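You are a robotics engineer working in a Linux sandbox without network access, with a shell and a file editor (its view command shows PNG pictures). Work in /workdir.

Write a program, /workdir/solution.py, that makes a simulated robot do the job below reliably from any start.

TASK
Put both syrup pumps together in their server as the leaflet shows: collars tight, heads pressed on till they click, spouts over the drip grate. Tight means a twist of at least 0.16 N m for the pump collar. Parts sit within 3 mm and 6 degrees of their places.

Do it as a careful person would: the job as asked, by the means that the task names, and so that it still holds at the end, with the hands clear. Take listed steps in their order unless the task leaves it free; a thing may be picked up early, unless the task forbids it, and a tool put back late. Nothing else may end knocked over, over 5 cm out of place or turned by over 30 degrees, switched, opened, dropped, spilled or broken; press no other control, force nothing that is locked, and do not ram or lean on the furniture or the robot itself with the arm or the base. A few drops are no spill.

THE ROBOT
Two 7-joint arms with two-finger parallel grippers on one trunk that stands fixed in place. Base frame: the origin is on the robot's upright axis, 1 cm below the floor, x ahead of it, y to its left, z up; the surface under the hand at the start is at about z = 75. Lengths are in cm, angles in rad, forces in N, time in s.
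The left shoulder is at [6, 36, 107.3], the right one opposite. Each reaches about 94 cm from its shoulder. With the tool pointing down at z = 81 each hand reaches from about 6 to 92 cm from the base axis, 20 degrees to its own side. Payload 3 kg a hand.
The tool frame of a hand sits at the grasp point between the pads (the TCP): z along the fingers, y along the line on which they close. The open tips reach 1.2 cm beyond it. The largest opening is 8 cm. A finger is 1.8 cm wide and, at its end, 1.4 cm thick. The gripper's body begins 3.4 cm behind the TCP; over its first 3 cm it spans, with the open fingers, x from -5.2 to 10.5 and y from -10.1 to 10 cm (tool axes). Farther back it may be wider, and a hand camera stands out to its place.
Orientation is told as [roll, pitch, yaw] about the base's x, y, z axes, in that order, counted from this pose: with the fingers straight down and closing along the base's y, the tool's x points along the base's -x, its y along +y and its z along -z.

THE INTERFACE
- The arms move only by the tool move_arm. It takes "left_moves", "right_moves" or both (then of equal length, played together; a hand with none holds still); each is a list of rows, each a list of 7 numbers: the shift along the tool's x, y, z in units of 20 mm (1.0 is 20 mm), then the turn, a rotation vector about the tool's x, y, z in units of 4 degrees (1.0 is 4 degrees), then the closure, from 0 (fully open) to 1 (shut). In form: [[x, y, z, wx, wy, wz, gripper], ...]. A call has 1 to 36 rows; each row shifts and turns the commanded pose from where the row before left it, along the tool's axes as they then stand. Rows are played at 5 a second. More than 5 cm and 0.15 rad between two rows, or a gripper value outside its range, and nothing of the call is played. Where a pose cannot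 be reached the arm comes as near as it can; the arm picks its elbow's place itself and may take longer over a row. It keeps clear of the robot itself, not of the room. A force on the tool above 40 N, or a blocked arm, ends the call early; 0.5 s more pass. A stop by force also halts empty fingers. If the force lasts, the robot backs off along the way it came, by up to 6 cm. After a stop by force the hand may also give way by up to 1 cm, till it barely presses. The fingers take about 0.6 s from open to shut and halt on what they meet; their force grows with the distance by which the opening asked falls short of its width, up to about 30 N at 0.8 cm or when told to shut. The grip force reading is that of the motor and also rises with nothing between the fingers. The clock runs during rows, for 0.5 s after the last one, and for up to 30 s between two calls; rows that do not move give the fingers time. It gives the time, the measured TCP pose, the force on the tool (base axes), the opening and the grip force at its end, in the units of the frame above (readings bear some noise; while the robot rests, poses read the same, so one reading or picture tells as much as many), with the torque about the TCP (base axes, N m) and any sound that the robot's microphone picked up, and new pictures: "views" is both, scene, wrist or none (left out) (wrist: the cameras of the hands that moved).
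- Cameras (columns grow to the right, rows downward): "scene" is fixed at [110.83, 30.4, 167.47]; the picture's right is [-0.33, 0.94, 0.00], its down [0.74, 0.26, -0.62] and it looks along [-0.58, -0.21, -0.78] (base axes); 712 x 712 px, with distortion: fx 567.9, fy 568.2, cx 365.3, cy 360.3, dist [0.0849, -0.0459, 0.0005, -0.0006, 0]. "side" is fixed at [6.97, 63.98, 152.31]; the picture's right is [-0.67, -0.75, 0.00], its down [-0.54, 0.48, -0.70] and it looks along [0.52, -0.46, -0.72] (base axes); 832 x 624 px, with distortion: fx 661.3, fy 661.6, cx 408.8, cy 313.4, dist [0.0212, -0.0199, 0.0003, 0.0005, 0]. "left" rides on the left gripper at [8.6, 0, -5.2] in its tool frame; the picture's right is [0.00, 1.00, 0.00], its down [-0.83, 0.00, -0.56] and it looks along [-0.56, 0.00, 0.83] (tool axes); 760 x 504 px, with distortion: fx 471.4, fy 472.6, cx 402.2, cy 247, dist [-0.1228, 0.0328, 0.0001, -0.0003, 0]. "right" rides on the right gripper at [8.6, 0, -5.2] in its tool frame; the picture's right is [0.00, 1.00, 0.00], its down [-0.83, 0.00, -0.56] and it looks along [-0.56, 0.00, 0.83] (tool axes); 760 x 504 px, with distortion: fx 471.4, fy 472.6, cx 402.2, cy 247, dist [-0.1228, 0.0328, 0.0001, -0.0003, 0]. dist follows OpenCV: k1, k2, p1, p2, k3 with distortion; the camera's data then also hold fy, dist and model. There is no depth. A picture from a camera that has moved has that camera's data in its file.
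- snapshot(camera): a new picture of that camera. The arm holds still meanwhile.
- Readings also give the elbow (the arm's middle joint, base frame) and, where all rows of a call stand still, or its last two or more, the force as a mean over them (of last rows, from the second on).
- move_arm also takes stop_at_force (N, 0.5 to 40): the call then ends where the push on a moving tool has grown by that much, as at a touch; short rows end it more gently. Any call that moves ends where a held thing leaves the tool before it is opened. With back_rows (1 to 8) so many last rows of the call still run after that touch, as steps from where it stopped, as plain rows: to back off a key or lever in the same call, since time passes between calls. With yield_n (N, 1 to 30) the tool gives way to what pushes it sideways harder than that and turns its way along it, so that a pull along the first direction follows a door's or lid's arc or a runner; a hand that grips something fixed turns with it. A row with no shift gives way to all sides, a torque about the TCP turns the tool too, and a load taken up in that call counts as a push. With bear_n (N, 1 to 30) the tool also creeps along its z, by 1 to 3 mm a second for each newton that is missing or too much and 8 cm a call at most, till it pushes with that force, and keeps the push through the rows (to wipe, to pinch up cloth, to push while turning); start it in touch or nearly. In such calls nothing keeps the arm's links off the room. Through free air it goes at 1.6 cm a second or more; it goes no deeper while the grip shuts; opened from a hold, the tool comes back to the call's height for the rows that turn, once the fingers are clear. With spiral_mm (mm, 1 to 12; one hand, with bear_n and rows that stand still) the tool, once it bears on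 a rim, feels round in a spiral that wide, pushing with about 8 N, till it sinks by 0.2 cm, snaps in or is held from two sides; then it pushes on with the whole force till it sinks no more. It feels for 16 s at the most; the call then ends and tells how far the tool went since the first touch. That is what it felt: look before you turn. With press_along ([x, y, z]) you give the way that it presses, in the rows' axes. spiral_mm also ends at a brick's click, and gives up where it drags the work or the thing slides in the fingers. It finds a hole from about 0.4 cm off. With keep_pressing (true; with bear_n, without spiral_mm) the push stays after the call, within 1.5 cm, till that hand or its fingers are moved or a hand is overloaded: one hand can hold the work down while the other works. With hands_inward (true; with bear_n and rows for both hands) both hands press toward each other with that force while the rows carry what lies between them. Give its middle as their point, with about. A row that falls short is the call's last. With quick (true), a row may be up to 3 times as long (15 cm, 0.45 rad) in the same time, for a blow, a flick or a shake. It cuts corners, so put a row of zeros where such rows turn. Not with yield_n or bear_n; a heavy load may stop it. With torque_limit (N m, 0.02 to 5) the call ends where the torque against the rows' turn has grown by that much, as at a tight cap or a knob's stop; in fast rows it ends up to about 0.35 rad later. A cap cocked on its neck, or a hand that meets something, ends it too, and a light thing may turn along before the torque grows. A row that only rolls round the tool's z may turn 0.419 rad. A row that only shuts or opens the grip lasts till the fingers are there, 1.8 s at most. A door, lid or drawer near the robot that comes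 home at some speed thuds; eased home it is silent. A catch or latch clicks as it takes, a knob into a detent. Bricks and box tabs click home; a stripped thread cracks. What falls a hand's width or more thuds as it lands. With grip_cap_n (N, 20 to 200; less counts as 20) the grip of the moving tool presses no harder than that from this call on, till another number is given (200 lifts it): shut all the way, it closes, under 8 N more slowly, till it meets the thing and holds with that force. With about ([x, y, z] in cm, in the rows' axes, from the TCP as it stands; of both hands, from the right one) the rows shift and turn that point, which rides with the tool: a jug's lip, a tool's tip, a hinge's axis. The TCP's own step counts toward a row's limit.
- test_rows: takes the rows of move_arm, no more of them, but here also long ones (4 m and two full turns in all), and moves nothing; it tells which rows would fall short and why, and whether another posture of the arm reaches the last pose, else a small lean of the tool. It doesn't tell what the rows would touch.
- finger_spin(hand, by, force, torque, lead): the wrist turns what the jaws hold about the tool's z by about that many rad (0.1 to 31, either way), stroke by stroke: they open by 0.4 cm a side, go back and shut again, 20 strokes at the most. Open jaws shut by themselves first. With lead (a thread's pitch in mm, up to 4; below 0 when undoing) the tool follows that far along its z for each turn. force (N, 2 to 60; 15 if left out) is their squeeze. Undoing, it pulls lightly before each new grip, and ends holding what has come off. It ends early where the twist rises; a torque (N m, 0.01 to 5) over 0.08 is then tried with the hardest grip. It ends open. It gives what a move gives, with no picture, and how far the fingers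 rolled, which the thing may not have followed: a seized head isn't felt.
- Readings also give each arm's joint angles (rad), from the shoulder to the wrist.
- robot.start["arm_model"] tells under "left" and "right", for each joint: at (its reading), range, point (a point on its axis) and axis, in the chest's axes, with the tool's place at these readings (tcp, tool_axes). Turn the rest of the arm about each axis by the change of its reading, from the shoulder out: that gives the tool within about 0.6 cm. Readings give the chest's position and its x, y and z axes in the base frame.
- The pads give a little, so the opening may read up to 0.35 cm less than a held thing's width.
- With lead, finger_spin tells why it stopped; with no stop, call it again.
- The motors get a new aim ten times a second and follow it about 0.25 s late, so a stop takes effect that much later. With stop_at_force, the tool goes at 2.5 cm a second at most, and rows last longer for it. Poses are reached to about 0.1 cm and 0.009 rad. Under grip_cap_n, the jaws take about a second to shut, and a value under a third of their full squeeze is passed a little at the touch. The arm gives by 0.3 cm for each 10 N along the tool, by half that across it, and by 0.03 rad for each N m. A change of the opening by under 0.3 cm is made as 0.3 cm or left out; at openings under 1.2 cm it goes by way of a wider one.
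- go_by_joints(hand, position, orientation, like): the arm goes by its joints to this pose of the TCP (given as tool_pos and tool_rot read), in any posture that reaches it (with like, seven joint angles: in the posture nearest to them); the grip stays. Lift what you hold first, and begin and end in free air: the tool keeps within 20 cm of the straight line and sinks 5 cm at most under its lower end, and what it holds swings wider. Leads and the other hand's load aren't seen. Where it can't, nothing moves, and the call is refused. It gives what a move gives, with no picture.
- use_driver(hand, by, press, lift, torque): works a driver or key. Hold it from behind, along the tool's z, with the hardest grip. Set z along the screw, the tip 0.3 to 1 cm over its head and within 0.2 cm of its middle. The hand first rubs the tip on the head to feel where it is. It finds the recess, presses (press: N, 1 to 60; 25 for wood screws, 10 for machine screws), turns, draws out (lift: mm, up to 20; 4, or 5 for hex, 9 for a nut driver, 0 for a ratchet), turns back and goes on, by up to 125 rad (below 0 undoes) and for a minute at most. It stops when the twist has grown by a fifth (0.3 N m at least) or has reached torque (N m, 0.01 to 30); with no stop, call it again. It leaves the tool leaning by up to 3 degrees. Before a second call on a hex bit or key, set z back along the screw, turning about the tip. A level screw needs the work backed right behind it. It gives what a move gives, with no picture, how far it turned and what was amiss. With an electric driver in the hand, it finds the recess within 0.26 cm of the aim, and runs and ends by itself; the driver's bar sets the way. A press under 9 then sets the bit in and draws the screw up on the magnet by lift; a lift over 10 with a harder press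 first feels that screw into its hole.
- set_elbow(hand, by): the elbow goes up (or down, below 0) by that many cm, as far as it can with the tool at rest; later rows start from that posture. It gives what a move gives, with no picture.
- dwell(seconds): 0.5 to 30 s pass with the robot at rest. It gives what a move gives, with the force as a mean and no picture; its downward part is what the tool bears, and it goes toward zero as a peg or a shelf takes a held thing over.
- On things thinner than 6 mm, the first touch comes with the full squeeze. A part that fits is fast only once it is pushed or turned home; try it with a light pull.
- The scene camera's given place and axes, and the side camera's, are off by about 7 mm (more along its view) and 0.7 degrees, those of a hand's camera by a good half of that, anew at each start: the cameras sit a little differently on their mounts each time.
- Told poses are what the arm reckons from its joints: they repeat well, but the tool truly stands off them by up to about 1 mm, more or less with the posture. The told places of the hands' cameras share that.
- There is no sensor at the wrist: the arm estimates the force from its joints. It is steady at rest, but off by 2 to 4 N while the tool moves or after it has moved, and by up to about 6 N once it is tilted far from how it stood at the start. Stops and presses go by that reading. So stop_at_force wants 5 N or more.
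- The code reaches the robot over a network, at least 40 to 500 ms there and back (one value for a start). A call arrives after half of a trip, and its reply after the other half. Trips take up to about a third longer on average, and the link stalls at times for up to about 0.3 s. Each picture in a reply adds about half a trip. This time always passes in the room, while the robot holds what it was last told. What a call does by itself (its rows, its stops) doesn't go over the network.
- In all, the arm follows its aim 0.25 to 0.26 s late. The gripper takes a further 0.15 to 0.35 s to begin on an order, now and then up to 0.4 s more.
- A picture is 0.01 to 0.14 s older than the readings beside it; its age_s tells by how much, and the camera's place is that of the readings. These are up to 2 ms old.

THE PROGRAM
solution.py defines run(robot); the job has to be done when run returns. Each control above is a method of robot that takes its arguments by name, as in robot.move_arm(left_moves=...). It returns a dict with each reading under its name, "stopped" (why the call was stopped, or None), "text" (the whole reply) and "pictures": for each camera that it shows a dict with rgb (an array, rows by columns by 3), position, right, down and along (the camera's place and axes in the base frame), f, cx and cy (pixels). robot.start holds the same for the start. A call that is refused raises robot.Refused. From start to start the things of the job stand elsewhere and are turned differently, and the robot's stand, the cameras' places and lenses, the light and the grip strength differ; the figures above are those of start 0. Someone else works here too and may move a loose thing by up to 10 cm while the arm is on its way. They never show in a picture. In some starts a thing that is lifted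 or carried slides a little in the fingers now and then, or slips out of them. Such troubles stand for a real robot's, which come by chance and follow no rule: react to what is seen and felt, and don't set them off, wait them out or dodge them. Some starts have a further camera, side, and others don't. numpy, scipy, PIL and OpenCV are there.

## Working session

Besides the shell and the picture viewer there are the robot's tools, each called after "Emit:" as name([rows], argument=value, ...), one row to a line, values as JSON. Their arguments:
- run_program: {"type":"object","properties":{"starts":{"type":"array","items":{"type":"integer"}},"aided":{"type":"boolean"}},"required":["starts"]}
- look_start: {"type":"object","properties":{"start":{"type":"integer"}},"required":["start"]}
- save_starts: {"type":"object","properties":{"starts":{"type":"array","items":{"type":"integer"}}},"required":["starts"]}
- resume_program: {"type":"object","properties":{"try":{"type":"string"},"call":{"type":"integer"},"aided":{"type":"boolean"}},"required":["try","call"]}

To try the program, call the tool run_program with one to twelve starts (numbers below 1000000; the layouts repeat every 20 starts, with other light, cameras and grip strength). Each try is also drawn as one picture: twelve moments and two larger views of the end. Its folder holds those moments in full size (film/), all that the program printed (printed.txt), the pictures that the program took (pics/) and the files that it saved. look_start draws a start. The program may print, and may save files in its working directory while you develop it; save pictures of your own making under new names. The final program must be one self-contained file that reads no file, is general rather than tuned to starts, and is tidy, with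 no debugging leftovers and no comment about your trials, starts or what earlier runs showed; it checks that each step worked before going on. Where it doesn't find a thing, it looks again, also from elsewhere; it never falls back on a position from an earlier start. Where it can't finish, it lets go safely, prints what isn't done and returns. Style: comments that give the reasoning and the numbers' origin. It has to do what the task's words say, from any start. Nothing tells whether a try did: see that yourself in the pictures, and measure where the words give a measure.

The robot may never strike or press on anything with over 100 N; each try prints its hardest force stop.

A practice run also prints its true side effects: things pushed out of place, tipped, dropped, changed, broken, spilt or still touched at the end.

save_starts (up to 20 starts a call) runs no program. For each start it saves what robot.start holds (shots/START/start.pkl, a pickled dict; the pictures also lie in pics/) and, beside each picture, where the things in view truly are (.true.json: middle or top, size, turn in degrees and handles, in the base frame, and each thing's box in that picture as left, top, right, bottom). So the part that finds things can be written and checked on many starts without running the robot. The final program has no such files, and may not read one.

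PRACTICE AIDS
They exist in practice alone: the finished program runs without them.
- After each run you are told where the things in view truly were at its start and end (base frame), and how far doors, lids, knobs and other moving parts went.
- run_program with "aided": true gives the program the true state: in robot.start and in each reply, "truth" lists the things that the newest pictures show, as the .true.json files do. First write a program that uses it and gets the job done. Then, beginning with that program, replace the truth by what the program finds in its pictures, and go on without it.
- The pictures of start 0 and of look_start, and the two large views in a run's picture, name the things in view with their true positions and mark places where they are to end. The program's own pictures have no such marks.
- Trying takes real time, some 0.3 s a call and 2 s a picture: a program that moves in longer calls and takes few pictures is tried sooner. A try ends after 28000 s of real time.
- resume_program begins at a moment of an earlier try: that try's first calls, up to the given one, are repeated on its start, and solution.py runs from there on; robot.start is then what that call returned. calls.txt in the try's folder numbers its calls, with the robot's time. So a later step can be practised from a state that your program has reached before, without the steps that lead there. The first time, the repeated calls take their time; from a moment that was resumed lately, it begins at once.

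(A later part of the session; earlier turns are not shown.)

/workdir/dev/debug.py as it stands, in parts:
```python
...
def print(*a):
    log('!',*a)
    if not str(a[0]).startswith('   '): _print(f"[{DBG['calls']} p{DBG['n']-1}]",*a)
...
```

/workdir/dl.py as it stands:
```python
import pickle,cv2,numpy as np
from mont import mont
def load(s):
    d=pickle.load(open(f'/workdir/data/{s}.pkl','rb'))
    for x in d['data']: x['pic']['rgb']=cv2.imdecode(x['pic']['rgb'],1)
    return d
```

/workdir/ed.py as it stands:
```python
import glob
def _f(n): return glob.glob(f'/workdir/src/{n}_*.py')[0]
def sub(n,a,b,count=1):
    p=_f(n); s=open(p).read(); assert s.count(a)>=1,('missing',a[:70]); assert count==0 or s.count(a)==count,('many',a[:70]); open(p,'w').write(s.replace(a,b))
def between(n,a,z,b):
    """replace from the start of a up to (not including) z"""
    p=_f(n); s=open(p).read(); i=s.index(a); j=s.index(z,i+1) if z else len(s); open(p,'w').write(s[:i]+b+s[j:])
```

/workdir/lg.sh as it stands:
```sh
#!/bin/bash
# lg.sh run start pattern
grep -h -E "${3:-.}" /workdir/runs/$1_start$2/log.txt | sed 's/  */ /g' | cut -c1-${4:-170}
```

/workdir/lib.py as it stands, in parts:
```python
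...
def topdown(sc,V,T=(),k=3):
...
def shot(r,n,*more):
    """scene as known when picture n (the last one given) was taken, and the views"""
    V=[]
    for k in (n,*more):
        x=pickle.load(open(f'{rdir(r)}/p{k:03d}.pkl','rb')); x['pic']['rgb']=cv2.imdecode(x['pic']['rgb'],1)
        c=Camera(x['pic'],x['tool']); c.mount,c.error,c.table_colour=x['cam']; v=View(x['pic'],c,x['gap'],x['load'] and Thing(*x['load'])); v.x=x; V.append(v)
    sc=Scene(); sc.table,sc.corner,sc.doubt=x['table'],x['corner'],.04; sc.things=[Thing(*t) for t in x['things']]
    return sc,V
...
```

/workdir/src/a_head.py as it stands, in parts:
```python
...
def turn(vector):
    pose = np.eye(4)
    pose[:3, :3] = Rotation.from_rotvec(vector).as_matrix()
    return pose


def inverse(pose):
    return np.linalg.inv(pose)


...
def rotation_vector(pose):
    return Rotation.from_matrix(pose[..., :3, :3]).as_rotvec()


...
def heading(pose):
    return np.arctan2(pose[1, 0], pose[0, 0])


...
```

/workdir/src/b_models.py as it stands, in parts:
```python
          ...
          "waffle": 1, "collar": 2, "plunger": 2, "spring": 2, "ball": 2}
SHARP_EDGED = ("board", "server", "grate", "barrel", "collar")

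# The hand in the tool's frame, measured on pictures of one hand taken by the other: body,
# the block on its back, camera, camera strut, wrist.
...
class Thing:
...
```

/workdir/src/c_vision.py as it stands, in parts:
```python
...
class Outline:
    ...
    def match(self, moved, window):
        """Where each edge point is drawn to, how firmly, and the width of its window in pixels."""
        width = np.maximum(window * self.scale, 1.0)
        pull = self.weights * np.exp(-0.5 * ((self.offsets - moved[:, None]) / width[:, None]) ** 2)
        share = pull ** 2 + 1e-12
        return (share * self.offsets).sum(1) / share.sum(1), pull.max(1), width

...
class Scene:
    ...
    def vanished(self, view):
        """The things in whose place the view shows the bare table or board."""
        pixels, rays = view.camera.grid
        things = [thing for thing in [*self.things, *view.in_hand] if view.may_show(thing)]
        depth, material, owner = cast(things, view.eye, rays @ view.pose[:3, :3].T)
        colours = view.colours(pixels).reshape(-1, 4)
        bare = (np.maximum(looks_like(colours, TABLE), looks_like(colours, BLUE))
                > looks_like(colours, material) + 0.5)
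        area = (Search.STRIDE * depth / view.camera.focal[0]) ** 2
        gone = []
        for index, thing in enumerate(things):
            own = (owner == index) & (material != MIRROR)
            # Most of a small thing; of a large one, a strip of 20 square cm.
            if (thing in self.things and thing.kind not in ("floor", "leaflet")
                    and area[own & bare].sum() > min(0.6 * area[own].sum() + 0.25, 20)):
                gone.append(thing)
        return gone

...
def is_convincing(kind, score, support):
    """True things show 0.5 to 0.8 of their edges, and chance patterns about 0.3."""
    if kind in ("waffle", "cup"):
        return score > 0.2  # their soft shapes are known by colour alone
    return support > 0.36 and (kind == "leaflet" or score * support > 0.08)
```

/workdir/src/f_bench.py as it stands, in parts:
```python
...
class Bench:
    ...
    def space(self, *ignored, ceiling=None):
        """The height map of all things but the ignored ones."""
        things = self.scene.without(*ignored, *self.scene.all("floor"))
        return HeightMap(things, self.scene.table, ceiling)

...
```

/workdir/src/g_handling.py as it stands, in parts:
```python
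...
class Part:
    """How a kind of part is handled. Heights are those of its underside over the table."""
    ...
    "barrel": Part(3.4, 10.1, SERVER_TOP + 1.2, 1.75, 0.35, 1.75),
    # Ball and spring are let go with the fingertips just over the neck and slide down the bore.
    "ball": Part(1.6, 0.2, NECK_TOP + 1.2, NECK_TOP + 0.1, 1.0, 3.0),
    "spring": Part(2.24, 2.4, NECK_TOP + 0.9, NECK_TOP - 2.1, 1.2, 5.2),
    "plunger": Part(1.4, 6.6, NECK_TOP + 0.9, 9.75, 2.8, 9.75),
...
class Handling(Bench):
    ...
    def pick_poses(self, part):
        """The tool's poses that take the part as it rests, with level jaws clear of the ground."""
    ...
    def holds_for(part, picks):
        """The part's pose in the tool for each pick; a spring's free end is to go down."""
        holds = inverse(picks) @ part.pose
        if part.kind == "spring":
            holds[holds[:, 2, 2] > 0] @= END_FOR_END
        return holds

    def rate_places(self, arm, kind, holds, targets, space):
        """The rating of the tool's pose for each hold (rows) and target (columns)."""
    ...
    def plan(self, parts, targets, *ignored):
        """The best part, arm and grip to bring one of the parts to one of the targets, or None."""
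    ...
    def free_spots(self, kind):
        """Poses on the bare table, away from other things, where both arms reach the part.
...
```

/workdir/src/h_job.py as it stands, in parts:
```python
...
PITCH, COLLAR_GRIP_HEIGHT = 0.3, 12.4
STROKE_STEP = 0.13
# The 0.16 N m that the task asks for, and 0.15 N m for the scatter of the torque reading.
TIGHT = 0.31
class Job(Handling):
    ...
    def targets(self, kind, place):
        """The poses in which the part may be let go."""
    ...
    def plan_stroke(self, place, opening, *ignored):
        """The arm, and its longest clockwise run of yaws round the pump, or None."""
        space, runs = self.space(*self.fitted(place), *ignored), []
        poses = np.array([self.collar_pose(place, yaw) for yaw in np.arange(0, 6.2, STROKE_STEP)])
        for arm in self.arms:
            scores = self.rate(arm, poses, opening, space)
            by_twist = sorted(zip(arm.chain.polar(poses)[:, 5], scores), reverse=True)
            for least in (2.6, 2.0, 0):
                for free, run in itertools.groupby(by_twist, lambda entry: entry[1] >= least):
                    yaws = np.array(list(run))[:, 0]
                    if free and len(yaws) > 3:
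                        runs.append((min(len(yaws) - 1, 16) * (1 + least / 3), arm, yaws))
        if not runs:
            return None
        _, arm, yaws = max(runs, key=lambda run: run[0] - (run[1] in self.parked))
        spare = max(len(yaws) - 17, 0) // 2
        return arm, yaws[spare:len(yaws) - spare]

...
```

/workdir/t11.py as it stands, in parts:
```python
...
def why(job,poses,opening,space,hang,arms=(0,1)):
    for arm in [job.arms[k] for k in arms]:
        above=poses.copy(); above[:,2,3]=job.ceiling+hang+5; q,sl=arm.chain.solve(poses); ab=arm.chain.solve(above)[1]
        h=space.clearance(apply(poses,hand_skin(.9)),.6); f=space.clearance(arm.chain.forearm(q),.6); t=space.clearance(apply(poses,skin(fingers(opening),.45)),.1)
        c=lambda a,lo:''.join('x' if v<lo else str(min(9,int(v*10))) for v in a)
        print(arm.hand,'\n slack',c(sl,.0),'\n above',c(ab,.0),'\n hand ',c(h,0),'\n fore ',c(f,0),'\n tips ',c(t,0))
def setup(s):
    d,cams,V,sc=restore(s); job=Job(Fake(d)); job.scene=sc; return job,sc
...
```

```bash
cd /workdir && cat > solution.py <<'EOF'
import numpy as np
def run(robot):
    def go(rows,tag):
        r=robot.move_arm(left_moves=rows)
        print(tag,r['left_tool_pos'][2],r['left_force'],r['left_finger_gap'],(r['stopped'] or '')[:90])
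    for k in range(6):
        go([[0,0,0.02,0,0,0.5,1-3.6/8]]+([[0]*6+[1-3.6/8]]*2+[[0]*6+[1-2.0/8]]*2)*8,k)
EOF
```

```text
(no output)
```

Emit:
resume_program(try="022_start4", call=222)

```text
start 4: the program ran to its end; ended at 422 s after 6 calls; force stops 0; side effects: sy barrel0 is still touched; picture: runs/024_start4/film.png
truly, at the start (base frame, cm): syrup server middle [59.4, 17.3, 80.2], turned -89.0 degrees; drip grate middle [38.7, 14.3, 75.5], turned -88.0 degrees; pump barrel middle [77.1, 32.0, 80.4], turned 112.0 degrees; valve ball middle [49.9, -23.0, 75.4], turned -10.0 degrees; pump spring middle [40.5, -7.3, 76.8], turned 67.0 degrees; pump plunger middle [68.7, -10.3, 79.8], turned -34.0 degrees; pump barrel middle [74.5, 47.6, 80.4], turned 125.0 degrees; valve ball middle [38.3, -18.4, 75.4], turned -167.0 degrees; pump spring middle [61.3, 1.4, 76.8], turned -58.0 degrees; pump plunger middle [67.6, -15.1, 79.8], turned 174.0 degrees; pump collar middle [49.2, 34.4, 75.7], turned 53.0 degrees; pump head middle [39.5, 38.2, 76.0], turned -13.0 degrees; pump collar middle [64.1, 42.1, 75.7], turned 1.0 degrees; pump head middle [49.3, 51.9, 76.0], turned 76.0 degrees; drying board middle [65.9, -12.4, 75.6], turned -99.0 degrees; wrapped waffle middle [59.6, -42.5, 75.7], turned -6.0 degrees
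truly, at the end (base frame, cm): syrup server middle [59.4, 17.3, 80.2], turned -89.0 degrees; drip grate middle [53.6, 17.2, 76.4], turned -89.0 degrees; pump barrel middle [63.0, 23.0, 82.2], turned 91.0 degrees; pump spring middle [63.0, 23.0, 82.0], turned 68.0 degrees; pump plunger middle [68.7, -10.3, 79.8], turned -34.0 degrees; pump barrel middle [63.2, 11.8, 82.2], turned 91.0 degrees; pump spring middle [61.3, 1.4, 76.8], turned -58.0 degrees; pump plunger middle [67.6, -15.1, 79.8], turned 174.0 degrees; pump collar middle [49.2, 34.4, 75.7], turned 53.0 degrees; pump head middle [39.5, 38.2, 76.0], turned -13.0 degrees; pump collar middle [64.1, 42.1, 75.7], turned 1.0 degrees; pump head middle [49.3, 51.9, 76.0], turned 76.0 degrees; syrup pump leaflet middle [91.1, -0.5, 87.9], turned -90.0 degrees; drying board middle [65.9, -12.4, 75.6], turned -99.0 degrees; breakfast box right side middle [42.8, -72.7, 74.7], turned to 0.0 degrees (shut 90.0, open 0.0); breakfast box right front ear middle [42.9, -61.0, 74.7], turned to -0.0 degrees (shut 90.0, open 0.0)
truly, parts that move: breakfast box right side turns from 90 (shut) to 0 (open) degrees: 0 at the start, 0 to 0 on the way, 0 at the end; breakfast box right front ear turns from 90 (shut) to 0 (open) degrees: -0 at the start, -0 to -0 on the way, -0 at the end
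0 89.21 [0.4, 1.7, 0.9] 1.99 
1 89.21 [0.7, 1.8, 0.7] 1.99 
2 89.23 [1.4, 1.1, 2.1] 1.99 stopped in row 9 (left hand): the held thing left the tool; the commanded pose is now the 
3 89.24 [0.7, -1.3, 1.3] 2.01 
4 89.24 [0.2, -1.9, 2.7] 2.01 
5 89.22 [1.2, -0.3, 3.5] 1.97
```

```bash
cd /workdir && python3 - <<'EOF'
from ed import *
sub('g','''    # Ball and spring are let go with the fingertips just over the neck and slide down the bore.
    "ball": Part(1.6, 0.2, NECK_TOP + 1.2, NECK_TOP + 0.1, 1.0, 3.0),
    "spring": Part(2.24, 2.4, NECK_TOP + 0.9, NECK_TOP - 2.1, 1.2, 5.2),''','''    # Ball and spring are let go with the fingertips 1 cm over the neck and slide down the bore.
    "ball": Part(1.6, 0.2, NECK_TOP + 1.2, NECK_TOP + 0.6, 0.4, 3.0),
    "spring": Part(2.24, 2.7, NECK_TOP + 0.9, NECK_TOP - 1.6, 0.8, 5.2),''')
sub('c','''            if (thing in self.things and thing.kind not in ("floor", "leaflet")''','''            if (thing in self.things and thing.kind not in ("floor", "leaflet", *SOFT)''')
sub('c','''    if kind in ("waffle", "cup"):
        return score > 0.2  # their soft shapes are known by colour alone''','''    if kind in SOFT:
        return score > 0.2''')
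sub('b','''SHARP_EDGED = ("board", "server", "grate", "barrel", "collar")
''','''SHARP_EDGED = ("board", "server", "grate", "barrel", "collar")
SOFT = ("waffle", "cup")  # known by their colour alone
''')
sub('h','STROKE_STEP = 0.13\n','STROKE_STEP = np.pi / 24  # a row may turn by 0.15 rad at the most\n')
sub('h','for yaw in np.arange(0, 6.2, STROKE_STEP)])','for yaw in np.arange(48) * STROKE_STEP])')
EOF
./lg.sh 022 2 . 230 | head -70
```

```text
[49 p15] table 73.87437145904066
[49 p15] ===== grate (0, -5.9) 72.7
[49 p15] pick grate right [28.19 21.24 73.87] lean 0.2 
[50 p15] . r J z 36.96 off [ 24.87 -34.38 8.76] F [ 0.1 -1.5 -0.5] gap 8.0 the robot refused (it found no way there; nothing moved) 
[60 p17] . r stop7 z 1.78 off [ 0. -0.02 0.02] F [ 0.3 -0.3 0.6] gap 6.9 
[61 p17] . r grip200 z 1.8 off [ 0. -0.01 0.04] F [ 0.3 -0.1 0.5] gap 5.57 
[61 p17] picked grate [-0.04 -0.01 0.12] a-0.4 t0/0 26.1
[61 p17] put_down grate
[67 p18] load grate 0.55 [0.01 0.04 0.09] a-0.2 t0/0 -> [0. 0.06 0.11] a-0.5 t0/1
[69 p18] . r stop7 z 1.83 off [0.06 0.08 0.22] F [ 0.2 -0.9 3.2] gap 5.57 
[70 p18] ! grate: the grate was put down to be taken anew
[70 p18] pick grate right [ 34. -32. 73.87] lean 0.4 
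[79 p20] ! grate: the grate is not seen where it was
[89 p23] pick grate left [ 38.33 -37.38 73.87] lean 0.2 
[98 p24] . l J z 21.17 off [21.27 13.15 5.41] F [ 0. -0.5 -0.3] gap 6.9 the robot refused (it found no way there; nothing moved) 
[99 p24] . l z 16.39 off [3.73 1.83 0.63] F [-0.2 -0.9 0.6] gap 6.9 the arm fell short [ 0.64 1.19 1.09 1.13 -1.14 1.35 -1.37]
[99 p24] ! grate: the arm fell short
[99 p24] ! grate: no hand can get at the grate
[99 p24] ! grate: no hand can get at the grate
[99 p24] ! grate: no hand can get at the grate
[99 p24] ! grate: no hand can get at the grate
[99 p24] ! grate: no hand can get at the grate
[99 p24] ! Stopped: the grate could not be fitted. Not done: grate, barrel, barrel, ball, ball, spring, spring, plunger, plunger, collar, collar, head, head.
```

```bash
cd /workdir && ./lg.sh 022 5 . 200 | awk '/===== plunger/{f=1} /===== collar/{f=0} f' | head -90
```

```text
[317 p70] ===== plunger (-5.6, 3.7) 491.6
[317 p70] pick plunger right [78.66 -5.28 74.36] lean 0.2 
[327 p72] . r stop7 z 7.99 off [-0.02 0.01 0.04] F [ 0. -0.2 0.3] gap 2.7 
[328 p72] . r grip200 z 7.97 off [-0.03 0.01 0.02] F [-0.1 -0.2 0.3] gap 1.39 
[328 p72] picked plunger [-0. 0.01 0.14] a0.0 t0/0 37.9
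[333 p73] server [ 0.01 -0. 0.14] a0.0 t0/0 [ 0.07 -0.04 0.06] a-0.1 t0/0 0.81
[333 p73] load plunger 0.7 [-0. -0.02 0.08] a0.0 t0/0 -> [-0.08 -0.04 0.05] a0.0 t0/0
[336 p74] server [-0.02 -0. 0.13] a0.0 t0/0 [ 0.06 -0.04 0.06] a-0.1 t0/0 0.81
[336 p74] load plunger 0.82 [-0.08 -0.01 0.08] a0.0 t0/0 -> [-0.14 -0.01 0.15] a0.0 t0/0
[338 p74] . r stop7 z 20.73 off [-0. 0.07 2.94] F [ 0.5 -0.5 -1. ] gap 1.39 STOP 11/23 
[339 p74] . r stop7 z 20.68 off [-0.01 0.06 2.89] F [ 1. 0.5 -1.1] gap 1.39 STOP 4 /15 
[340 p74] . r bear29 z 17.65 off [ 0.04 0.11 -3.03] F [-5.4 -3.4 28.7] gap 1.39 the arm fell short [ 0.46 0.32 0.06 2.08 -0.33 0.67 -1.76]
[341 p74] . r bear4 z 17.65 off [ 0. -0.04 0. ] F [1.6 1.5 3.3] gap 1.39 
[347 p75] server [-0.03 0.04 0.14] a0.0 t0/0 [ 0.1 -0.05 0.05] a-0.1 t0/0 0.54
[349 p75] . r stop7 z 19.9 off [0.03 0.09 1.15] F [0.6 0. 1.3] gap 0.0 STOP 23/25 
[350 p75] . r stop7 z 19.9 off [0.05 0.09 1.15] F [ 0.4 -0.7 1. ] gap 0.0 STOP 4 /6 
[351 p75] . r bear29 z 19.87 off [ 0.12 0.12 -0.03] F [-4.6 -2.9 28.1] gap 0.0 
[352 p75] . r bear4 z 19.86 off [ 0.05 0.11 -0.04] F [-0.3 -0.4 4.4] gap 0.0 
[352 p75] press plunger 0.11
[352 p75] ===== plunger (5.6, 3.7) 552.2
[352 p75] pick plunger right [ 48.49 -39.32 75.79] lean 0.0 lies
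[363 p77] . r stop7 z 1.4 off [ 0. -0.06 0. ] F [ 0.9 -0.3 0.2] gap 2.7 
[364 p77] . r grip200 z 1.4 off [-0.01 -0.06 0. ] F [ 0.8 -0.4 0.4] gap 1.28 
[364 p77] picked plunger [ 0.02 -0.03 0.08] a0.0 t95/95 37.8
[364 p77] put_down plunger
[370 p78] load plunger 0.85 [-0.09 -0.01 0.11] a0.0 t95/95 -> [-0.21 -0.03 0.38] a0.0 t95/97
[372 p78] . r stop7 z 1.51 off [-0.03 0.02 0.04] F [-0.2 -0.1 -0.1] gap 1.28 
[373 p78] ! plunger: the plunger was put down to be taken anew
[373 p78] pick plunger right [46.24 13.13 75.79] lean 0.9 lies
[384 p80] . r stop7 z 1.62 off [ 0.02 -0.01 -0.05] F [-0.1 -1.7 2. ] gap 2.56 
[385 p80] . r grip200 z 1.62 off [ 0.02 -0.02 -0.05] F [ 0. -1.3 1.2] gap 1.28 
[385 p80] picked plunger [-0.02 -0.12 0.1 ] a0.0 t95/95 37.5
[391 p81] server [0.02 0.03 0.17] a0.0 t0/0 [ 0.05 -0.01 0.05] a0.1 t0/0 0.84
[391 p81] load plunger 0.61 [-0.03 -0.08 0.16] a0.0 t1/0 -> [ 0.07 -0.03 0.11] a0.0 t1/4
[394 p82] server [ 0.05 -0. 0.14] a0.0 t0/0 [ 0.13 -0.04 -0.02] a0.1 t0/0 0.75
[394 p82] load plunger 0.72 [ 0.07 -0.05 0.09] a0.0 t4/0 -> [-0. -0.06 0.23] a0.0 t4/1
[396 p82] . r stop7 z 21.45 off [0.03 0.05 3.58] F [ 0.4 1.2 -0.1] gap 1.28 STOP 8 /23 
[397 p82] . r stop7 z 21.45 off [0.04 0.05 3.58] F [ 0.2 1.5 -0.1] gap 1.28 STOP 3 /18 
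[398 p82] . r bear29 z 21.45 off [0.07 0.05 0. ] F [-4.1 -1.2 28.6] gap 1.28 
[399 p82] . r bear4 z 21.45 off [0.02 0.06 0. ] F [1. 1. 3.7] gap 1.28 
[400 p82] . r bear29 z 21.4 off [ 0.41 0. -0.05] F [1.5 2.7 5.4] gap 1.26 
[400 p82] ! plunger: the plunger did not go in
[400 p82] put_down plunger
[405 p83] load plunger 0.72 [-0.15 -0.01 0.41] a0.0 t6/0 -> [-0.12 -0.07 0.28] a0.0 t6/3
[407 p83] . r stop7 z 8.03 off [0.05 0.02 0.22] F [-0.5 1.2 5.4] gap 1.28 
[408 p83] pick plunger left [ 46. -24. 74.36] lean 0.0 
[423 p85] . l stop7 z 7.77 off [ 0.08 -0.07 -0.03] F [-1. 0.5 1.2] gap 2.7 
[424 p85] . l grip200 z 7.74 off [ 0.04 -0.02 -0.06] F [-0.8 0.2 0.8] gap 1.37 
[424 p85] picked plunger [-0.02 0.2 0.14] a0.0 t0/0 37.9
[429 p86] server [-0.14 0.26 0.14] a0.0 t0/0 [-0.06 0.17 0.07] a0.1 t0/0 0.68
[429 p86] load plunger 0.74 [-0.07 0.1 0.18] a0.0 t0/0 -> [-0.2 0.16 0.05] a0.0 t0/0
[432 p87] server [-0.13 0.25 0.14] a0.0 t0/0 [-0.05 0.18 0.07] a0.1 t0/0 0.73
[432 p87] load plunger 0.78 [-0.19 0.15 0.01] a0.0 t1/0 -> [-0.21 0.16 0.01] a0.0 t1/0
[434 p87] . l stop7 z 20.61 off [-0.02 0. 3.24] F [-2.1 -0.7 -3. ] gap 1.37 STOP 9 /23 
[435 p87] . l stop7 z 20.52 off [-0.01 -0.02 3.15] F [-2. -0.7 -2. ] gap 1.37 STOP 4 /17 
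[436 p87] . l bear29 z 17.41 off [ 0.03 -0.05 -3.11] F [-8.2 2.3 28.4] gap 1.37 the arm fell short [ 0.56 0.36 0.02 2.01 -0.02 0.77 -2.89]
[437 p87] . l bear4 z 17.42 off [0. 0. 0.01] F [ 0.3 -1.7 3.4] gap 1.37 
[443 p88] server [-0.15 0.23 0.13] a0.0 t0/0 [-0.08 0.15 0.07] a0.1 t0/0 0.7
[445 p88] . l stop7 z 19.97 off [-0.04 0.04 1.22] F [-1.2 -0.4 1.3] gap 0.0 STOP 21/25 
[446 p88] . l stop7 z 19.97 off [-0.01 0.04 1.22] F [-1.4 -0.5 -0.1] gap 0.0 STOP 4 /7 
[447 p88] . l bear29 z 19.97 off [ 0.07 -0.01 0. ] F [-8.6 4.8 27.8] gap 0.0 
[448 p88] . l bear4 z 19.96 off [-0. -0.03 -0.01] F [-2.8 -0.1 3.3] gap 0.0 
[448 p88] press plunger 0.21
```

```bash
cd /workdir && cat t11.py | head -50; cat t10.py; cat par.sh; cat > /tmp/a.py <<'EOF'
from lib import *
sc,V=shot('022_2',*range(2,16),24)
im=topdown(sc,V[:-1],k=5); cv2.imwrite('v/a.png',im)
EOF
PYTHONPATH=. python3 /tmp/a.py
```

```text
from t10 import *
def why(job,poses,opening,space,hang,arms=(0,1)):
    for arm in [job.arms[k] for k in arms]:
        above=poses.copy(); above[:,2,3]=job.ceiling+hang+5; q,sl=arm.chain.solve(poses); ab=arm.chain.solve(above)[1]
        h=space.clearance(apply(poses,hand_skin(.9)),.6); f=space.clearance(arm.chain.forearm(q),.6); t=space.clearance(apply(poses,skin(fingers(opening),.45)),.1)
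        c=lambda a,lo:''.join('x' if v<lo else str(min(9,int(v*10))) for v in a)
        print(arm.hand,'\n slack',c(sl,.0),'\n above',c(ab,.0),'\n hand ',c(h,0),'\n fore ',c(f,0),'\n tips ',c(t,0))
def setup(s):
    d,cams,V,sc=restore(s); job=Job(Fake(d)); job.scene=sc; return job,sc
if __name__=='__main__':
    job,sc=setup(2); p=sc.all('grate')[0]; print(p.position,sc.server.position,heading(sc.server.pose)); P=job.pick_poses(p); why(job,P,6.9,job.space(p),1.6)
    for a in job.arms: print(np.isfinite(job.rate_places(a,'grate',job.holds_for(p,P),job.targets('grate',TRAY),job.space(p))).sum(1))
    job,sc=setup(13); sc.things=[t for t in sc.things if t.kind not in PARTS or t.kind=='head']+[Thing('plunger',raised(job.frame(WELLS[0]),9.75))]
    for p in sc.all('head'): print(p.position); why(job,job.pick_poses(p),4.7,job.space(p),1.8)
    job,sc=setup(11); sc.things=[t for t in sc.things if t.kind not in PARTS]+[Thing(k,raised(job.frame(w),PARTS[k].seat),fitted=w) for w in WELLS for k in('barrel','plunger')]
    for w in WELLS: print(job.frame(w)[:2,3]); why(job,np.array([job.collar_pose(w,y) for y in np.arange(0,6.2,.13)]),5.9,job.space(*job.fitted(w)),1.2,[0])
# dry planning on the 20 layouts with an ideal robot
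from lib import *
import lib,sys,time
class Fake:
    class Refused(Exception): pass
    def __init__(s,d): s.start=d['start']; s.d=d; s.n=0
    def snapshot(s,camera): return {'pictures':{camera:[x['pic'] for x in s.d['data'] if x['hand']==camera][0]}}
    move_arm=go_by_joints=dwell=None
def command(self,control,aim,**k):
    self.robot.n+=1; R=self.readings; h=self.hand; self.aim=aim
    R[h+'_tool_pos']=aim[:3,3]; R[h+'_tool_rot']=Rotation.from_matrix((aim@FINGERS_DOWN)[:3,:3]).as_euler('xyz')
    R[h+'_finger_gap']=self.opening or getattr(self,'w',0); q,sl=self.chain.solve(aim[None]); R[h+'_joint angles']=q[0]; R[h+'_ft_torque']=[0,0,.5*(self.opening==0)]
    if sl[0]<0: print('   UNREACHABLE',aim[:3,3])
Arm.command=command; Arm.holds=lambda s,k:True
class V0:
    def __init__(s,a): s.tool=a.pose; s.eye=(a.pose@CAMERA)[:3,3]
Arm.view=lambda s:V0(s); Scene.vanished=lambda s,v:[]; Scene.fit=lambda *a,**k:1; Handling.measure_load=lambda *a:1
p0=Handling.pick; LOG=[]
def pick(s,part,arm,pose): arm.w=PARTS[part.kind].width; LOG.append(f'{part.kind[:3]}{arm.hand[0].upper()}{lean_of(pose):.1f}'); p0(s,part,arm,pose)
Handling.pick=pick
_p=print
lib.print=lambda *a,**k:None if str(a[0]).startswith('   ') else _p(*a,**k)
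r0=Job.press; Job.press=lambda s,*a:r0(s,*a)*0
s0=Job.plan_stroke
def ps(s,*a): r=s0(s,*a); LOG.append(f'[{r[0].hand[0]}{len(r[1])}]'); return r
Job.plan_stroke=ps
Job.look_into_bore=lambda s,p:s.approach(p,[[looking(s.frame(p.fitted)[:3,3]+Z*33.35,0,y,l)] for l in (.3,.6,.85) for y in YAWS],0)
l0=Job.locate_grate
def lg(s,g): l0(s,g); s.k=getattr(s,'k',0)+1; return s.k>1
Job.locate_grate=lg
def dry(s,change=None):
    d,cams,V,sc=restore(s); t0=time.time(); LOG.clear()
    if change: change(sc)
    def fe(self): self.survey(); self.scene=sc
    Bench.find_everything=fe; r=Fake(d); run(r); print(s,' '.join(LOG),r.n,'calls',round(time.time()-t0),'s',flush=True)
if __name__=='__main__':
    for s in map(int,sys.argv[1:]): dry(s)
#!/bin/bash
export OMP_NUM_THREADS=1 OPENBLAS_NUM_THREADS=1
python3 $1 0 1 2 3 4 5 6 7 8 9 > /tmp/a.txt 2>&1 &
python3 $1 10 11 12 13 14 15 16 17 18 19 > /tmp/b.txt 2>&1; wait; cat /tmp/a.txt /tmp/b.txtTraceback (most recent call last):
  File "/tmp/a.py", line 1, in <module>
    from lib import *
  File "/workdir/lib.py", line 2, in <module>
    exec(''.join(open(f).read() for f in sorted(glob.glob('/workdir/src/*.py'))))
    ~~~~^^^^^^^^^^^^^^^^^^^^^^^^^^^^^^^^^^^^^^^^^^^^^^^^^^^^^^^^^^^^^^^^^^^^^^^^^
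  File "<string>", line 12, in <module>
ModuleNotFoundError: No module named 'cv2'
```

View /workdir/v/a.png

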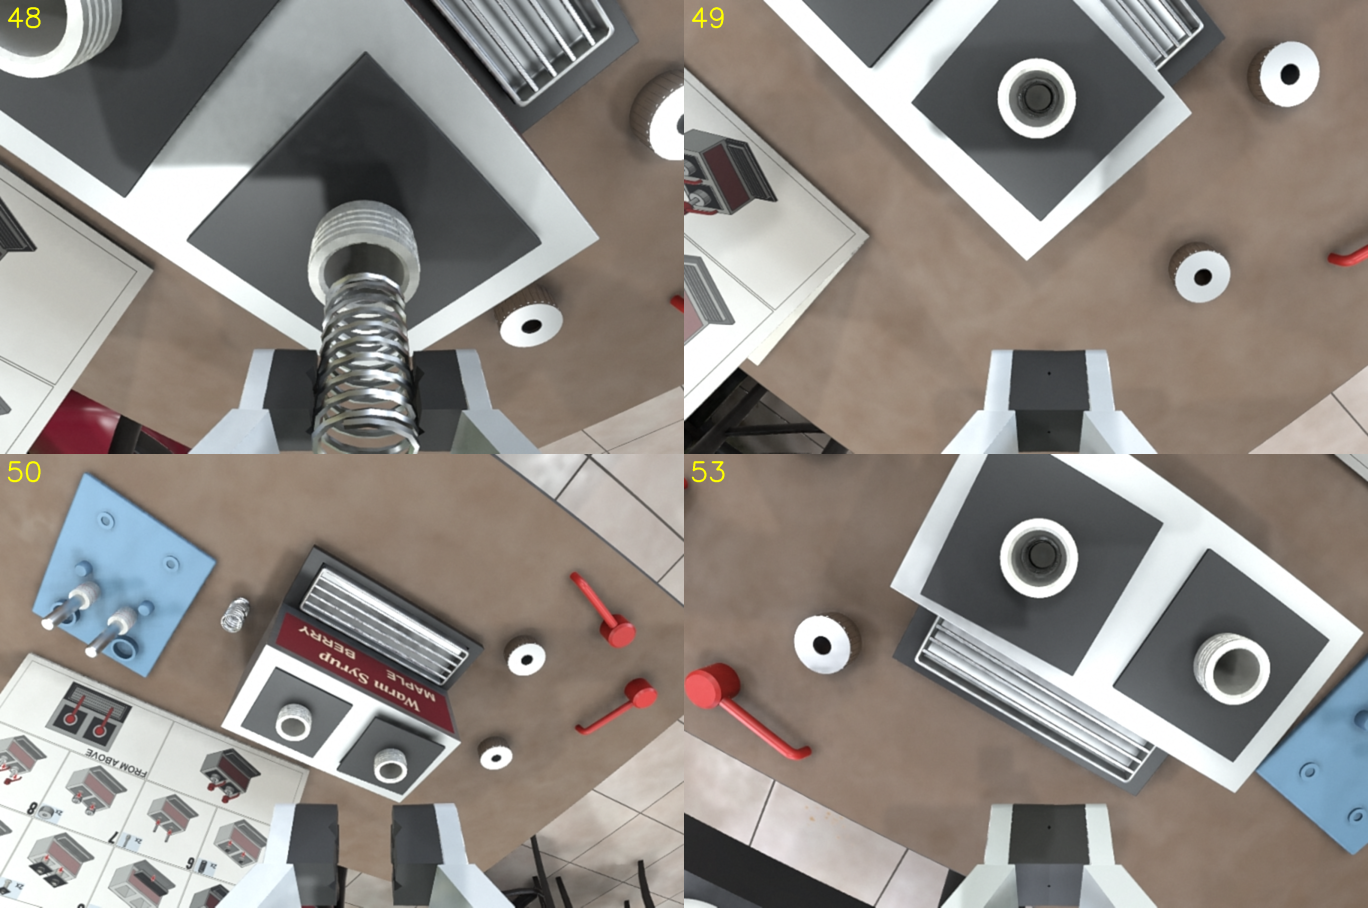

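```bash
cd /workdir && cat > t12.py <<'EOF'
from t11 import *
sc,V=shot('022_2',*range(2,16),24)
im=topdown(sc,V[:-1],k=5); cv2.imwrite('v/a.png',im)
job,_=setup(2); job.scene=sc
p=sc.all('grate')[0]; P=job.pick_poses(p); print(p.position,heading(p.pose),len(P)); why(job,P,6.9,job.space(p),1.6)
for a in job.arms: print(np.isfinite(job.rate_places(a,'grate',job.holds_for(p,P),job.targets('grate',TRAY),job.space(p))).sum(1))
F=job.free_spots('grate'); print(len(F),np.unique(F[:,:2,3],axis=0)); print(job.plan([p],F))
EOF
python3 t12.py 2>&1 | cut -c1-220
```

```text
[ 38.33 -37.38  73.87] 0.007583728291068926 38
left 
 slack 04xxxx25x2xx022xxxx0x3xx0xx0x0xx0x0x0x 
 above 0511xx36x3xx033xxx00x5x10xx0x0x30x0x0x 
 hand  99999989989998899989989999299299xx94xx 
 fore  99999999999999999999899999999999999999 
 tips  9988xx8984xx9848xx8982xx9x4980xx9x9x9x
right 
 slack xxxx000x2x3xx0x2x31x3x6xx42x5x7xx4x9x4 
 above xx0033xx2x42xxx2241x3x6xx42x5x7xx4x9x4 
 hand  99999989989998899989989999299299xx94xx 
 fore  99999999999999999999999999999999999999 
 tips  9988xx8984xx9848xx8982xx9x4980xx9x9x9x
[0 0 0 0 0 0 0 1 0 0 1 0 0 0 0 0 0 0 0 1 0 0 1 0 0 0 0 1 0 0 1 0 0 0 1 1 0 0]
[0 0 0 0 0 0 0 1 0 0 1 0 1 0 0 0 0 1 0 1 0 0 1 0 1 1 0 1 0 0 1 0 1 1 1 1 0 0]
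0 []
None
```

View /workdir/v/a.png

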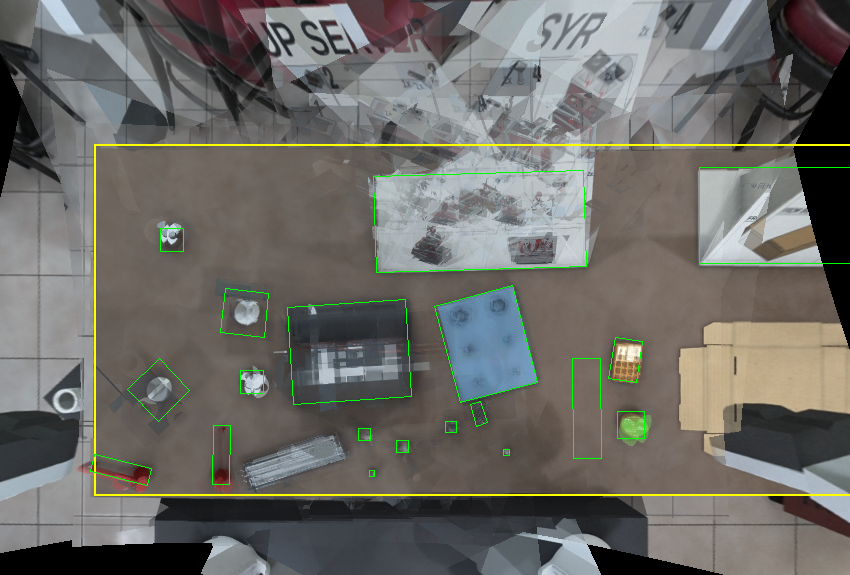

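```bash
cd /workdir && grep -H ' load ' runs/0{14,15,16,17,18,19,20,21,22}*/log.txt | sed 's/runs.//;s/_start/_/;s/.log.txt//;s/  */ /g' | python3 -c "
import sys,re,numpy as np
n=0
for l in sys.stdin:
    v=[np.array(x.split(),float) for x in re.findall(r'\[([-\d. ]+)\]',l)]
    t=re.findall(r't(\d+)/(\d+)',l); a=re.findall(r' a(-?[\d.]+)',l); n+=1
    if len(v)<2: continue
    if max(abs(v[0]).max(),abs(v[1]).max())>.3 or any(abs(int(p)-int(q))>=2 for p,q in t) or any(abs(float(x))>2 for x in a): print(l.strip()[:150])
print(n)"
```

```text
015_0:[47 p18] load grate 0.66 [-0.07 -0.1 -0.29] a0.0 t6/3 -> [-0.17 -0.02 0.16] a-0.6 t6/5
015_0:[214 p71] load barrel 0.82 [-0.02 0.14 -0.77] a0.1 t0/0 -> [0.01 0.15 0.06] a0.0 t0/0
017_0:[241 p63] load spring 0.77 [0.06 0.11 0.13] a0.0 t1/0 -> [ 0.37 0.14 -0.09] a0.0 t1/9
017_0:[243 p64] load spring 0.71 [ 0.39 0.06 -0.08] a0.0 t8/0 -> [ 0.33 0.01 -1.06] a0.0 t8/2
017_0:[245 p65] load spring 0.78 [ 0.28 0.01 -1.11] a0.0 t10/0 -> [-0.06 0.06 -1.7 ] a0.0 t10/3
017_0:[247 p66] load spring 0.67 [ 0.2 0.12 -1.46] a0.0 t7/1 -> [ 0.06 0.14 -1.86] a0.0 t7/5
017_0:[252 p67] load spring 0.7 [ 0.21 0.13 -1.86] a0.0 t4/0 -> [ 0.8 0.19 -0.72] a0.0 t4/12
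018_0:[216 p44] load collar 0.46 [-0.14 -0.07 0.07] a0.0 t0/0 -> [-0.09 0.02 -0.06] a0.0 t0/4
018_0:[218 p45] load collar 0.45 [ 0. 0.05 -0.01] a0.0 t4/0 -> [ 0.02 0.08 -0.02] a0.0 t4/1
019_0:[16 p4] load collar 0.53 [-0.12 -0.06 0.18] a0.0 t0/0 -> [-0.01 0.01 -0.12] a0.0 t0/5
019_0:[18 p5] load collar 0.49 [ 0.01 0.13 -0.11] a0.0 t5/0 -> [-0.06 0.18 -0.02] a0.0 t5/0
020_1:[424 p87] load collar 0.37 [-0.18 -0.11 0.13] a0.0 t0/0 -> [-0.47 -0.05 0.21] a0.0 t0/5
020_1:[426 p88] load collar 0.4 [-0.45 -0.01 0.16] a0.0 t5/0 -> [-0.51 -0.01 0.25] a0.0 t5/1
020_3:[49 p19] load grate 0.75 [-0.04 -0.02 0.23] a0.4 t2/3 -> [-0.06 -0.03 0.26] a0.6 t2/4
020_3:[169 p47] load ball None [-0.03 0.01 0.04] a0.0 t2/0 -> [-0.03 0.01 0.04] a0.0 t2/0
020_3:[302 p72] load collar 0.57 [ 0.01 -0.02 0.07] a0.0 t0/0 -> [ 0.07 -0.04 -0.12] a0.0 t0/6
020_3:[304 p73] load collar 0.47 [-0.01 -0.05 -0.05] a0.0 t6/0 -> [ 0.1 -0.04 -0.18] a0.0 t6/1
020_4:[347 p89] load plunger 0.76 [-0.37 0.04 0.09] a0.0 t0/0 -> [-0.38 0.13 -0.12] a0.0 t0/0
020_4:[349 p90] load plunger 0.76 [-0.37 0.08 -0.12] a0.0 t0/0 -> [-0.32 0.09 -0.14] a0.0 t0/0
020_4:[382 p94] load collar 0.47 [-0.01 0.03 0.08] a0.0 t0/0 -> [ 0.15 0.04 -0.12] a0.0 t0/6
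020_4:[384 p95] load collar 0.43 [ 0.07 0.05 -0.12] a0.0 t6/0 -> [ 0.17 0.06 -0.23] a0.0 t6/1
020_4:[574 p108] load collar 0.42 [0.01 0.02 0.07] a0.0 t0/0 -> [ 0.21 0.04 -0.15] a0.0 t0/5
020_4:[576 p109] load collar 0.41 [ 0.13 0.05 -0.16] a0.0 t5/0 -> [ 0.1 0.05 -0.12] a0.0 t5/1
020_4:[673 p118] load head 0.91 [ 0.06 0.02 -0.02] a0.5 t2/0 -> [ 0.06 0.02 -0.03] a0.5 t2/0
020_4:[698 p124] load head 0.79 [ 0.03 0.09 -0.03] a0.3 t2/0 -> [ 0.05 0.06 -0.02] a0.6 t2/1
022_4:[67 p18] load grate 0.51 [0.04 0. 0.12] a0.2 t3/3 -> [-0.01 -0.06 0.39] a0.5 t3/4
022_4:[70 p19] load grate 0.59 [-0.05 -0.04 0.36] a0.6 t3/3 -> [-0.02 -0.01 0.27] a1.0 t3/4
022_4:[480 p80] load collar 0.4 [-0.01 0.05 0.06] a0.0 t0/0 -> [ 0.13 0.05 -0.13] a0.0 t0/3
022_4:[483 p81] load collar 0.38 [ 0.14 0.05 -0.13] a0.0 t3/0 -> [ 0.12 0.04 -0.09] a0.0 t3/1
022_5:[65 p18] load grate 0.78 [-0.02 0. 0.14] a0.3 t3/3 -> [-0.34 -0.04 0.32] a0.3 t3/3
022_5:[92 p26] load grate 0.79 [-0.34 -0.01 0.23] a0.2 t3/3 -> [-0.35 -0. 0.24] a0.3 t3/3
022_5:[95 p27] load grate 0.73 [-0.38 0.01 0.34] a0.3 t3/3 -> [-0.39 0. 0.34] a0.3 t3/3
022_5:[370 p78] load plunger 0.85 [-0.09 -0.01 0.11] a0.0 t95/95 -> [-0.21 -0.03 0.38] a0.0 t95/97
022_5:[391 p81] load plunger 0.61 [-0.03 -0.08 0.16] a0.0 t1/0 -> [ 0.07 -0.03 0.11] a0.0 t1/4
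022_5:[394 p82] load plunger 0.72 [ 0.07 -0.05 0.09] a0.0 t4/0 -> [-0. -0.06 0.23] a0.0 t4/1
022_5:[405 p83] load plunger 0.72 [-0.15 -0.01 0.41] a0.0 t6/0 -> [-0.12 -0.07 0.28] a0.0 t6/3
169
```

```bash
cd /workdir && cat > t13.py <<'EOF'
from lib import *
import re
items=[]
for f in sorted(glob.glob('runs/0[12]*/log.txt')):
    r=f.split('/')[1].replace('_start','_'); first=False
    if int(r[:3])<18: continue
    for l in open(f):
        if ' picked ' in l: first=True
        m=re.match(r'\[\d+ p(\d+)\] load (\w+)',l)
        if m and first and m[2] not in('ball','spring'): items.append((m[2],r,int(m[1]))); first=False
def fit(sc,v,pose,fr):
    part=Thing(v.kind,pose); across,axis=v.tool[:3,1],pose[:3,2]
    u=sc.fit([part],[v],1.2,fr,np.c_[np.cross(across,axis),across,axis]); return u,part
for kind,r,n in sorted(items):
    sc,(v,)=shot(r,n); p=v.in_hand.pop(); v.kind=kind; o=f'{kind[:4]} {r} {n:3d}'
    for a in (0,.1,-.1):
        pose=v.tool@turn(Y*a)@inverse(v.tool)@p.pose
        u0,p0=fit(sc,v,pose,(.5,.1,.5,0,0,.1)); u1,p1=fit(sc,v,pose,IN_THE_HAND)
        e=lambda q:((q.position-p.position)@v.tool[:3,:3])[0]
        o+=f' | {u0:.2f} {e(p0):5.2f} / {u1-u0:5.2f} {e(p1):5.2f} {np.degrees(rotation_vector(inverse(v.tool)@p1.pose@inverse(p.pose)@v.tool)[1]):3.0f}'
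    print(o)
EOF
python3 t13.py 2>&1 | cut -c1-200
```

```text
barr 018_0   4 | 0.78 -0.01 /  0.01 -0.01  -0 | 0.45  1.15 /  0.32 -0.01  -0 | 0.52 -1.10 /  0.25 -0.01  -0
barr 020_1  32 | 0.80 -0.01 /  0.01  0.01   0 | 0.51  1.14 /  0.30  0.01   0 | 0.50 -1.11 /  0.30  0.01   0
barr 020_1  38 | 0.81  0.05 /  0.01  0.05   0 | 0.56  0.14 /  0.24  0.05   0 | 0.37 -0.91 /  0.43  0.05   0
barr 020_3  30 | 0.82 -0.02 /  0.01  0.00   0 | 0.54  1.11 /  0.29  0.01   0 | 0.58 -1.10 /  0.26  0.01   0
barr 020_3  36 | 0.86  0.01 /  0.00  0.03   0 | 0.39  1.16 /  0.47  0.03   0 | 0.49 -1.27 /  0.37  0.03   0
barr 020_4  41 | 0.83  0.00 / -0.00 -0.00  -0 | 0.47  1.13 /  0.35 -0.00  -0 | 0.52 -1.10 /  0.31 -0.00  -0
barr 020_4  47 | 0.79 -0.06 /  0.04 -0.11  -0 | 0.51  1.11 /  0.31 -0.11  -0 | 0.60 -1.11 /  0.24 -0.11  -0
barr 022_4  25 | 0.84 -0.01 /  0.01 -0.00   0 | 0.44  1.12 /  0.39  0.00   0 | 0.52 -1.10 /  0.31  0.00   0
barr 022_4  31 | 0.84 -0.02 / -0.00 -0.01   0 | 0.52  1.12 /  0.34 -0.01   0 | 0.58 -1.07 /  0.27 -0.01   0
barr 022_5  37 | 0.81 -0.16 /  0.01 -0.14   0 | 0.51  1.02 /  0.30 -0.14   0 | 0.55 -1.27 /  0.26 -0.14   0
barr 022_5  43 | 0.76  0.03 /  0.00  0.04   0 | 0.45  1.14 /  0.32  0.04   0 | 0.50 -1.01 /  0.25  0.04   0
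coll 018_0  44 | 0.49  0.09 / -0.02 -0.03  -4 | 0.40 -0.72 /  0.10  0.02  -4 | 0.46  0.03 / -0.00 -0.05  -4
coll 018_0  53 | 0.72 -0.00 /  0.01 -0.02  -0 | 0.44  0.36 /  0.29 -0.01  -0 | 0.61 -0.36 /  0.12 -0.02  -0
coll 019_0   4 | 0.54  0.10 / -0.01  0.02  -5 | 0.44 -0.85 /  0.11  0.04  -4 | 0.52  0.01 / -0.00  0.00  -5
coll 019_0  14 | 0.69  0.03 /  0.00  0.01  -0 | 0.42  0.37 /  0.28  0.01  -0 | 0.56 -0.29 /  0.14  0.01  -0
coll 020_1  78 | 0.84  0.09 /  0.00  0.06   1 | 0.72 -0.23 /  0.13  0.06   1 | 0.76  0.52 /  0.08  0.06   1
coll 020_1  87 | 0.35 -0.60 /  0.02 -0.42  -4 | 0.31 -0.91 /  0.07 -0.37  -4 | 0.38 -0.35 / -0.01 -0.43  -4
coll 020_3  72 | 0.57  0.04 /  0.00 -0.05  -6 | 0.51  0.26 /  0.07 -0.07  -5 | 0.58 -0.05 /  0.00 -0.05  -6
coll 020_3  81 | 0.80 -0.05 / -0.00 -0.05   0 | 0.64  0.20 /  0.17 -0.05   0 | 0.68 -0.15 /  0.13 -0.05   0
coll 020_4  94 | 0.38 -0.36 /  0.07  0.03  -7 | 0.34 -0.25 /  0.10  0.02  -6 | 0.44 -0.00 /  0.00  0.03  -7
coll 020_4 108 | 0.39  0.06 /  0.03  0.11  -5 | 0.36  0.07 /  0.05  0.09  -4 | 0.39  0.27 /  0.00  0.22  -6
coll 022_4  71 | 0.67  0.04 / -0.02  0.04  -0 | 0.53  0.25 /  0.12  0.04  -0 | 0.55 -0.07 /  0.09  0.04  -0
coll 022_4  80 | 0.40  0.05 / -0.00  0.08  -3 | 0.35  0.07 /  0.04  0.04  -2 | 0.38  0.26 /  0.02  0.06  -3
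coll 022_5  91 | 0.76  0.05 /  0.01  0.05  -0 | 0.59 -0.08 /  0.17  0.05  -0 | 0.61 -0.03 /  0.15  0.05  -0
grat 020_1  23 | 0.82 -0.06 /  0.01 -0.08  -1 | 0.62  0.26 /  0.19  0.04  -1 | 0.69 -0.33 /  0.12 -0.15  -1
grat 020_3  18 | 0.74 -0.03 / -0.03 -0.07  -1 | 0.56  0.23 /  0.18  0.07  -1 | 0.65 -0.37 /  0.11 -0.14  -1
grat 020_4  18 | 0.50 -0.04 /  0.06 -0.06  -1 | 0.37  0.21 /  0.17  0.12   1 | 0.51 -0.34 /  0.00 -0.11   1
grat 022_2  18 | 0.54 -0.03 /  0.01 -0.02  -1 | 0.37  0.11 /  0.18  0.07  -1 | 0.48 -0.03 /  0.06 -0.11  -1
grat 022_4  18 | 0.51 -0.05 /  0.00 -0.07  -1 | 0.35  0.14 /  0.12  0.12  -1 | 0.51 -0.33 /  0.02 -0.22  -3
grat 022_5  18 | 0.78 -0.23 /  0.00 -0.33  -0 | 0.27  1.73 /  0.43 -0.49  -1 | 0.47 -1.54 /  0.30 -0.35  -0
head 018_0  63 | 0.81  0.05 /  0.00  0.01   1 | 0.80 -0.09 /  0.02 -0.01   1 | 0.80  0.29 /  0.01  0.01   1
head 018_0  70 | 0.88  0.14 / -0.01  0.11   1 | 0.88 -0.19 / -0.02  0.11   1 | 0.86  0.50 / -0.02  0.12   0
head 020_3  90 | 0.83  0.12 / -0.04  0.10   0 | 0.80 -0.15 /  0.04  0.11   0 | 0.79  0.38 /  0.04  0.11  -0
head 020_3  96 | 0.77  0.06 /  0.01  0.09  -1 | 0.76 -0.21 /  0.04  0.08  -0 | 0.81  0.35 / -0.01  0.10  -1
head 020_4 117 | 0.93 -0.08 /  0.00 -0.03  -1 | 0.74 -0.48 /  0.20 -0.04  -1 | 0.91  0.16 /  0.02 -0.04  -1
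head 020_4 123 | 0.77  0.13 / -0.00  0.18  -1 | 0.79 -0.12 / -0.02  0.16  -1 | 0.82  0.37 / -0.02  0.19  -2
head 022_4  89 | 0.92 -0.01 /  0.01  0.01  -1 | 0.63 -0.57 /  0.31  0.01  -1 | 0.89  0.20 /  0.04  0.01  -1
head 022_4 100 | 0.69 -0.24 / -0.02 -0.27   0 | 0.59 -0.64 /  0.08 -0.30   1 | 0.67  0.16 /  0.01 -0.24   0
plun 018_0  31 | 0.79 -0.09 / -0.01 -0.07  -0 | 0.51  0.45 / -0.01  1.39  17 | 0.73 -0.21 /  0.06 -0.08  -0
plun 018_0  36 | 0.75  0.12 /  0.02  0.09   1 | 0.69 -0.02 /  0.07  0.10   1 | 0.69  0.00 /  0.06  0.08   1
plun 020_1  64 | 0.75 -0.27 / -0.02 -0.23  -0 | 0.40  0.69 /  0.05  0.91  14 | 0.70 -0.30 /  0.03 -0.27  -1
plun 020_1  69 | 0.75 -0.23 / -0.00 -0.24   0 | 0.43  0.41 / -0.02  2.23  30 | 0.72 -0.32 /  0.02 -0.24   1
plun 020_3  62 | 0.76 -0.15 / -0.02 -0.15  -0 | 0.49  0.17 /  0.26 -0.14  -0 | 0.72 -0.21 /  0.04 -0.15   0
plun 020_3  67 | 0.80 -0.17 / -0.02 -0.14  -1 | 0.53  0.17 / -0.05  0.80  15 | 0.67 -0.19 /  0.10 -0.14  -1
plun 020_4  79 | 0.76 -0.19 / -0.02 -0.17  -1 | 0.46  0.54 /  0.00  1.86  24 | 0.72 -0.26 /  0.05 -0.17  -0
plun 020_4  89 | 0.75  0.07 /  0.00  0.06   0 | 0.48  0.90 /  0.01  2.05  28 | 0.64 -0.01 /  0.11  0.05   0
plun 022_4  61 | 0.69 -0.12 / -0.01 -0.10  -1 | 0.36  1.10 /  0.11  1.96  24 | 0.65 -0.20 /  0.04 -0.11  -0
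plun 022_4  66 | 0.72 -0.20 /  0.02 -0.20  -1 | 0.37  1.20 /  0.04  1.94  30 | 0.70 -0.24 /  0.02 -0.19  -0
plun 022_5  73 | 0.69 -0.09 /  0.00 -0.08  -0 | 0.36  0.96 /  0.06  1.29  18 | 0.61 -0.47 /  0.08 -0.08  -0
plun 022_5  78 | 0.86 -0.14 / -0.01 -0.14   3 | 0.84 -0.14 /  0.02 -0.14   3 | 0.78 -0.13 /  0.08 -0.16   3
plun 022_5  81 | 0.59 -0.04 /  0.02 -0.14  -4 | 0.53  0.09 /  0.09 -0.14  -4 | 0.62 -0.18 / -0.01 -0.15  -5
plun 022_5  86 | 0.72 -0.09 / -0.00 -0.10   0 | 0.62 -0.28 /  0.10 -0.10  -0 | 0.67 -0.21 /  0.06 -0.11  -0
```

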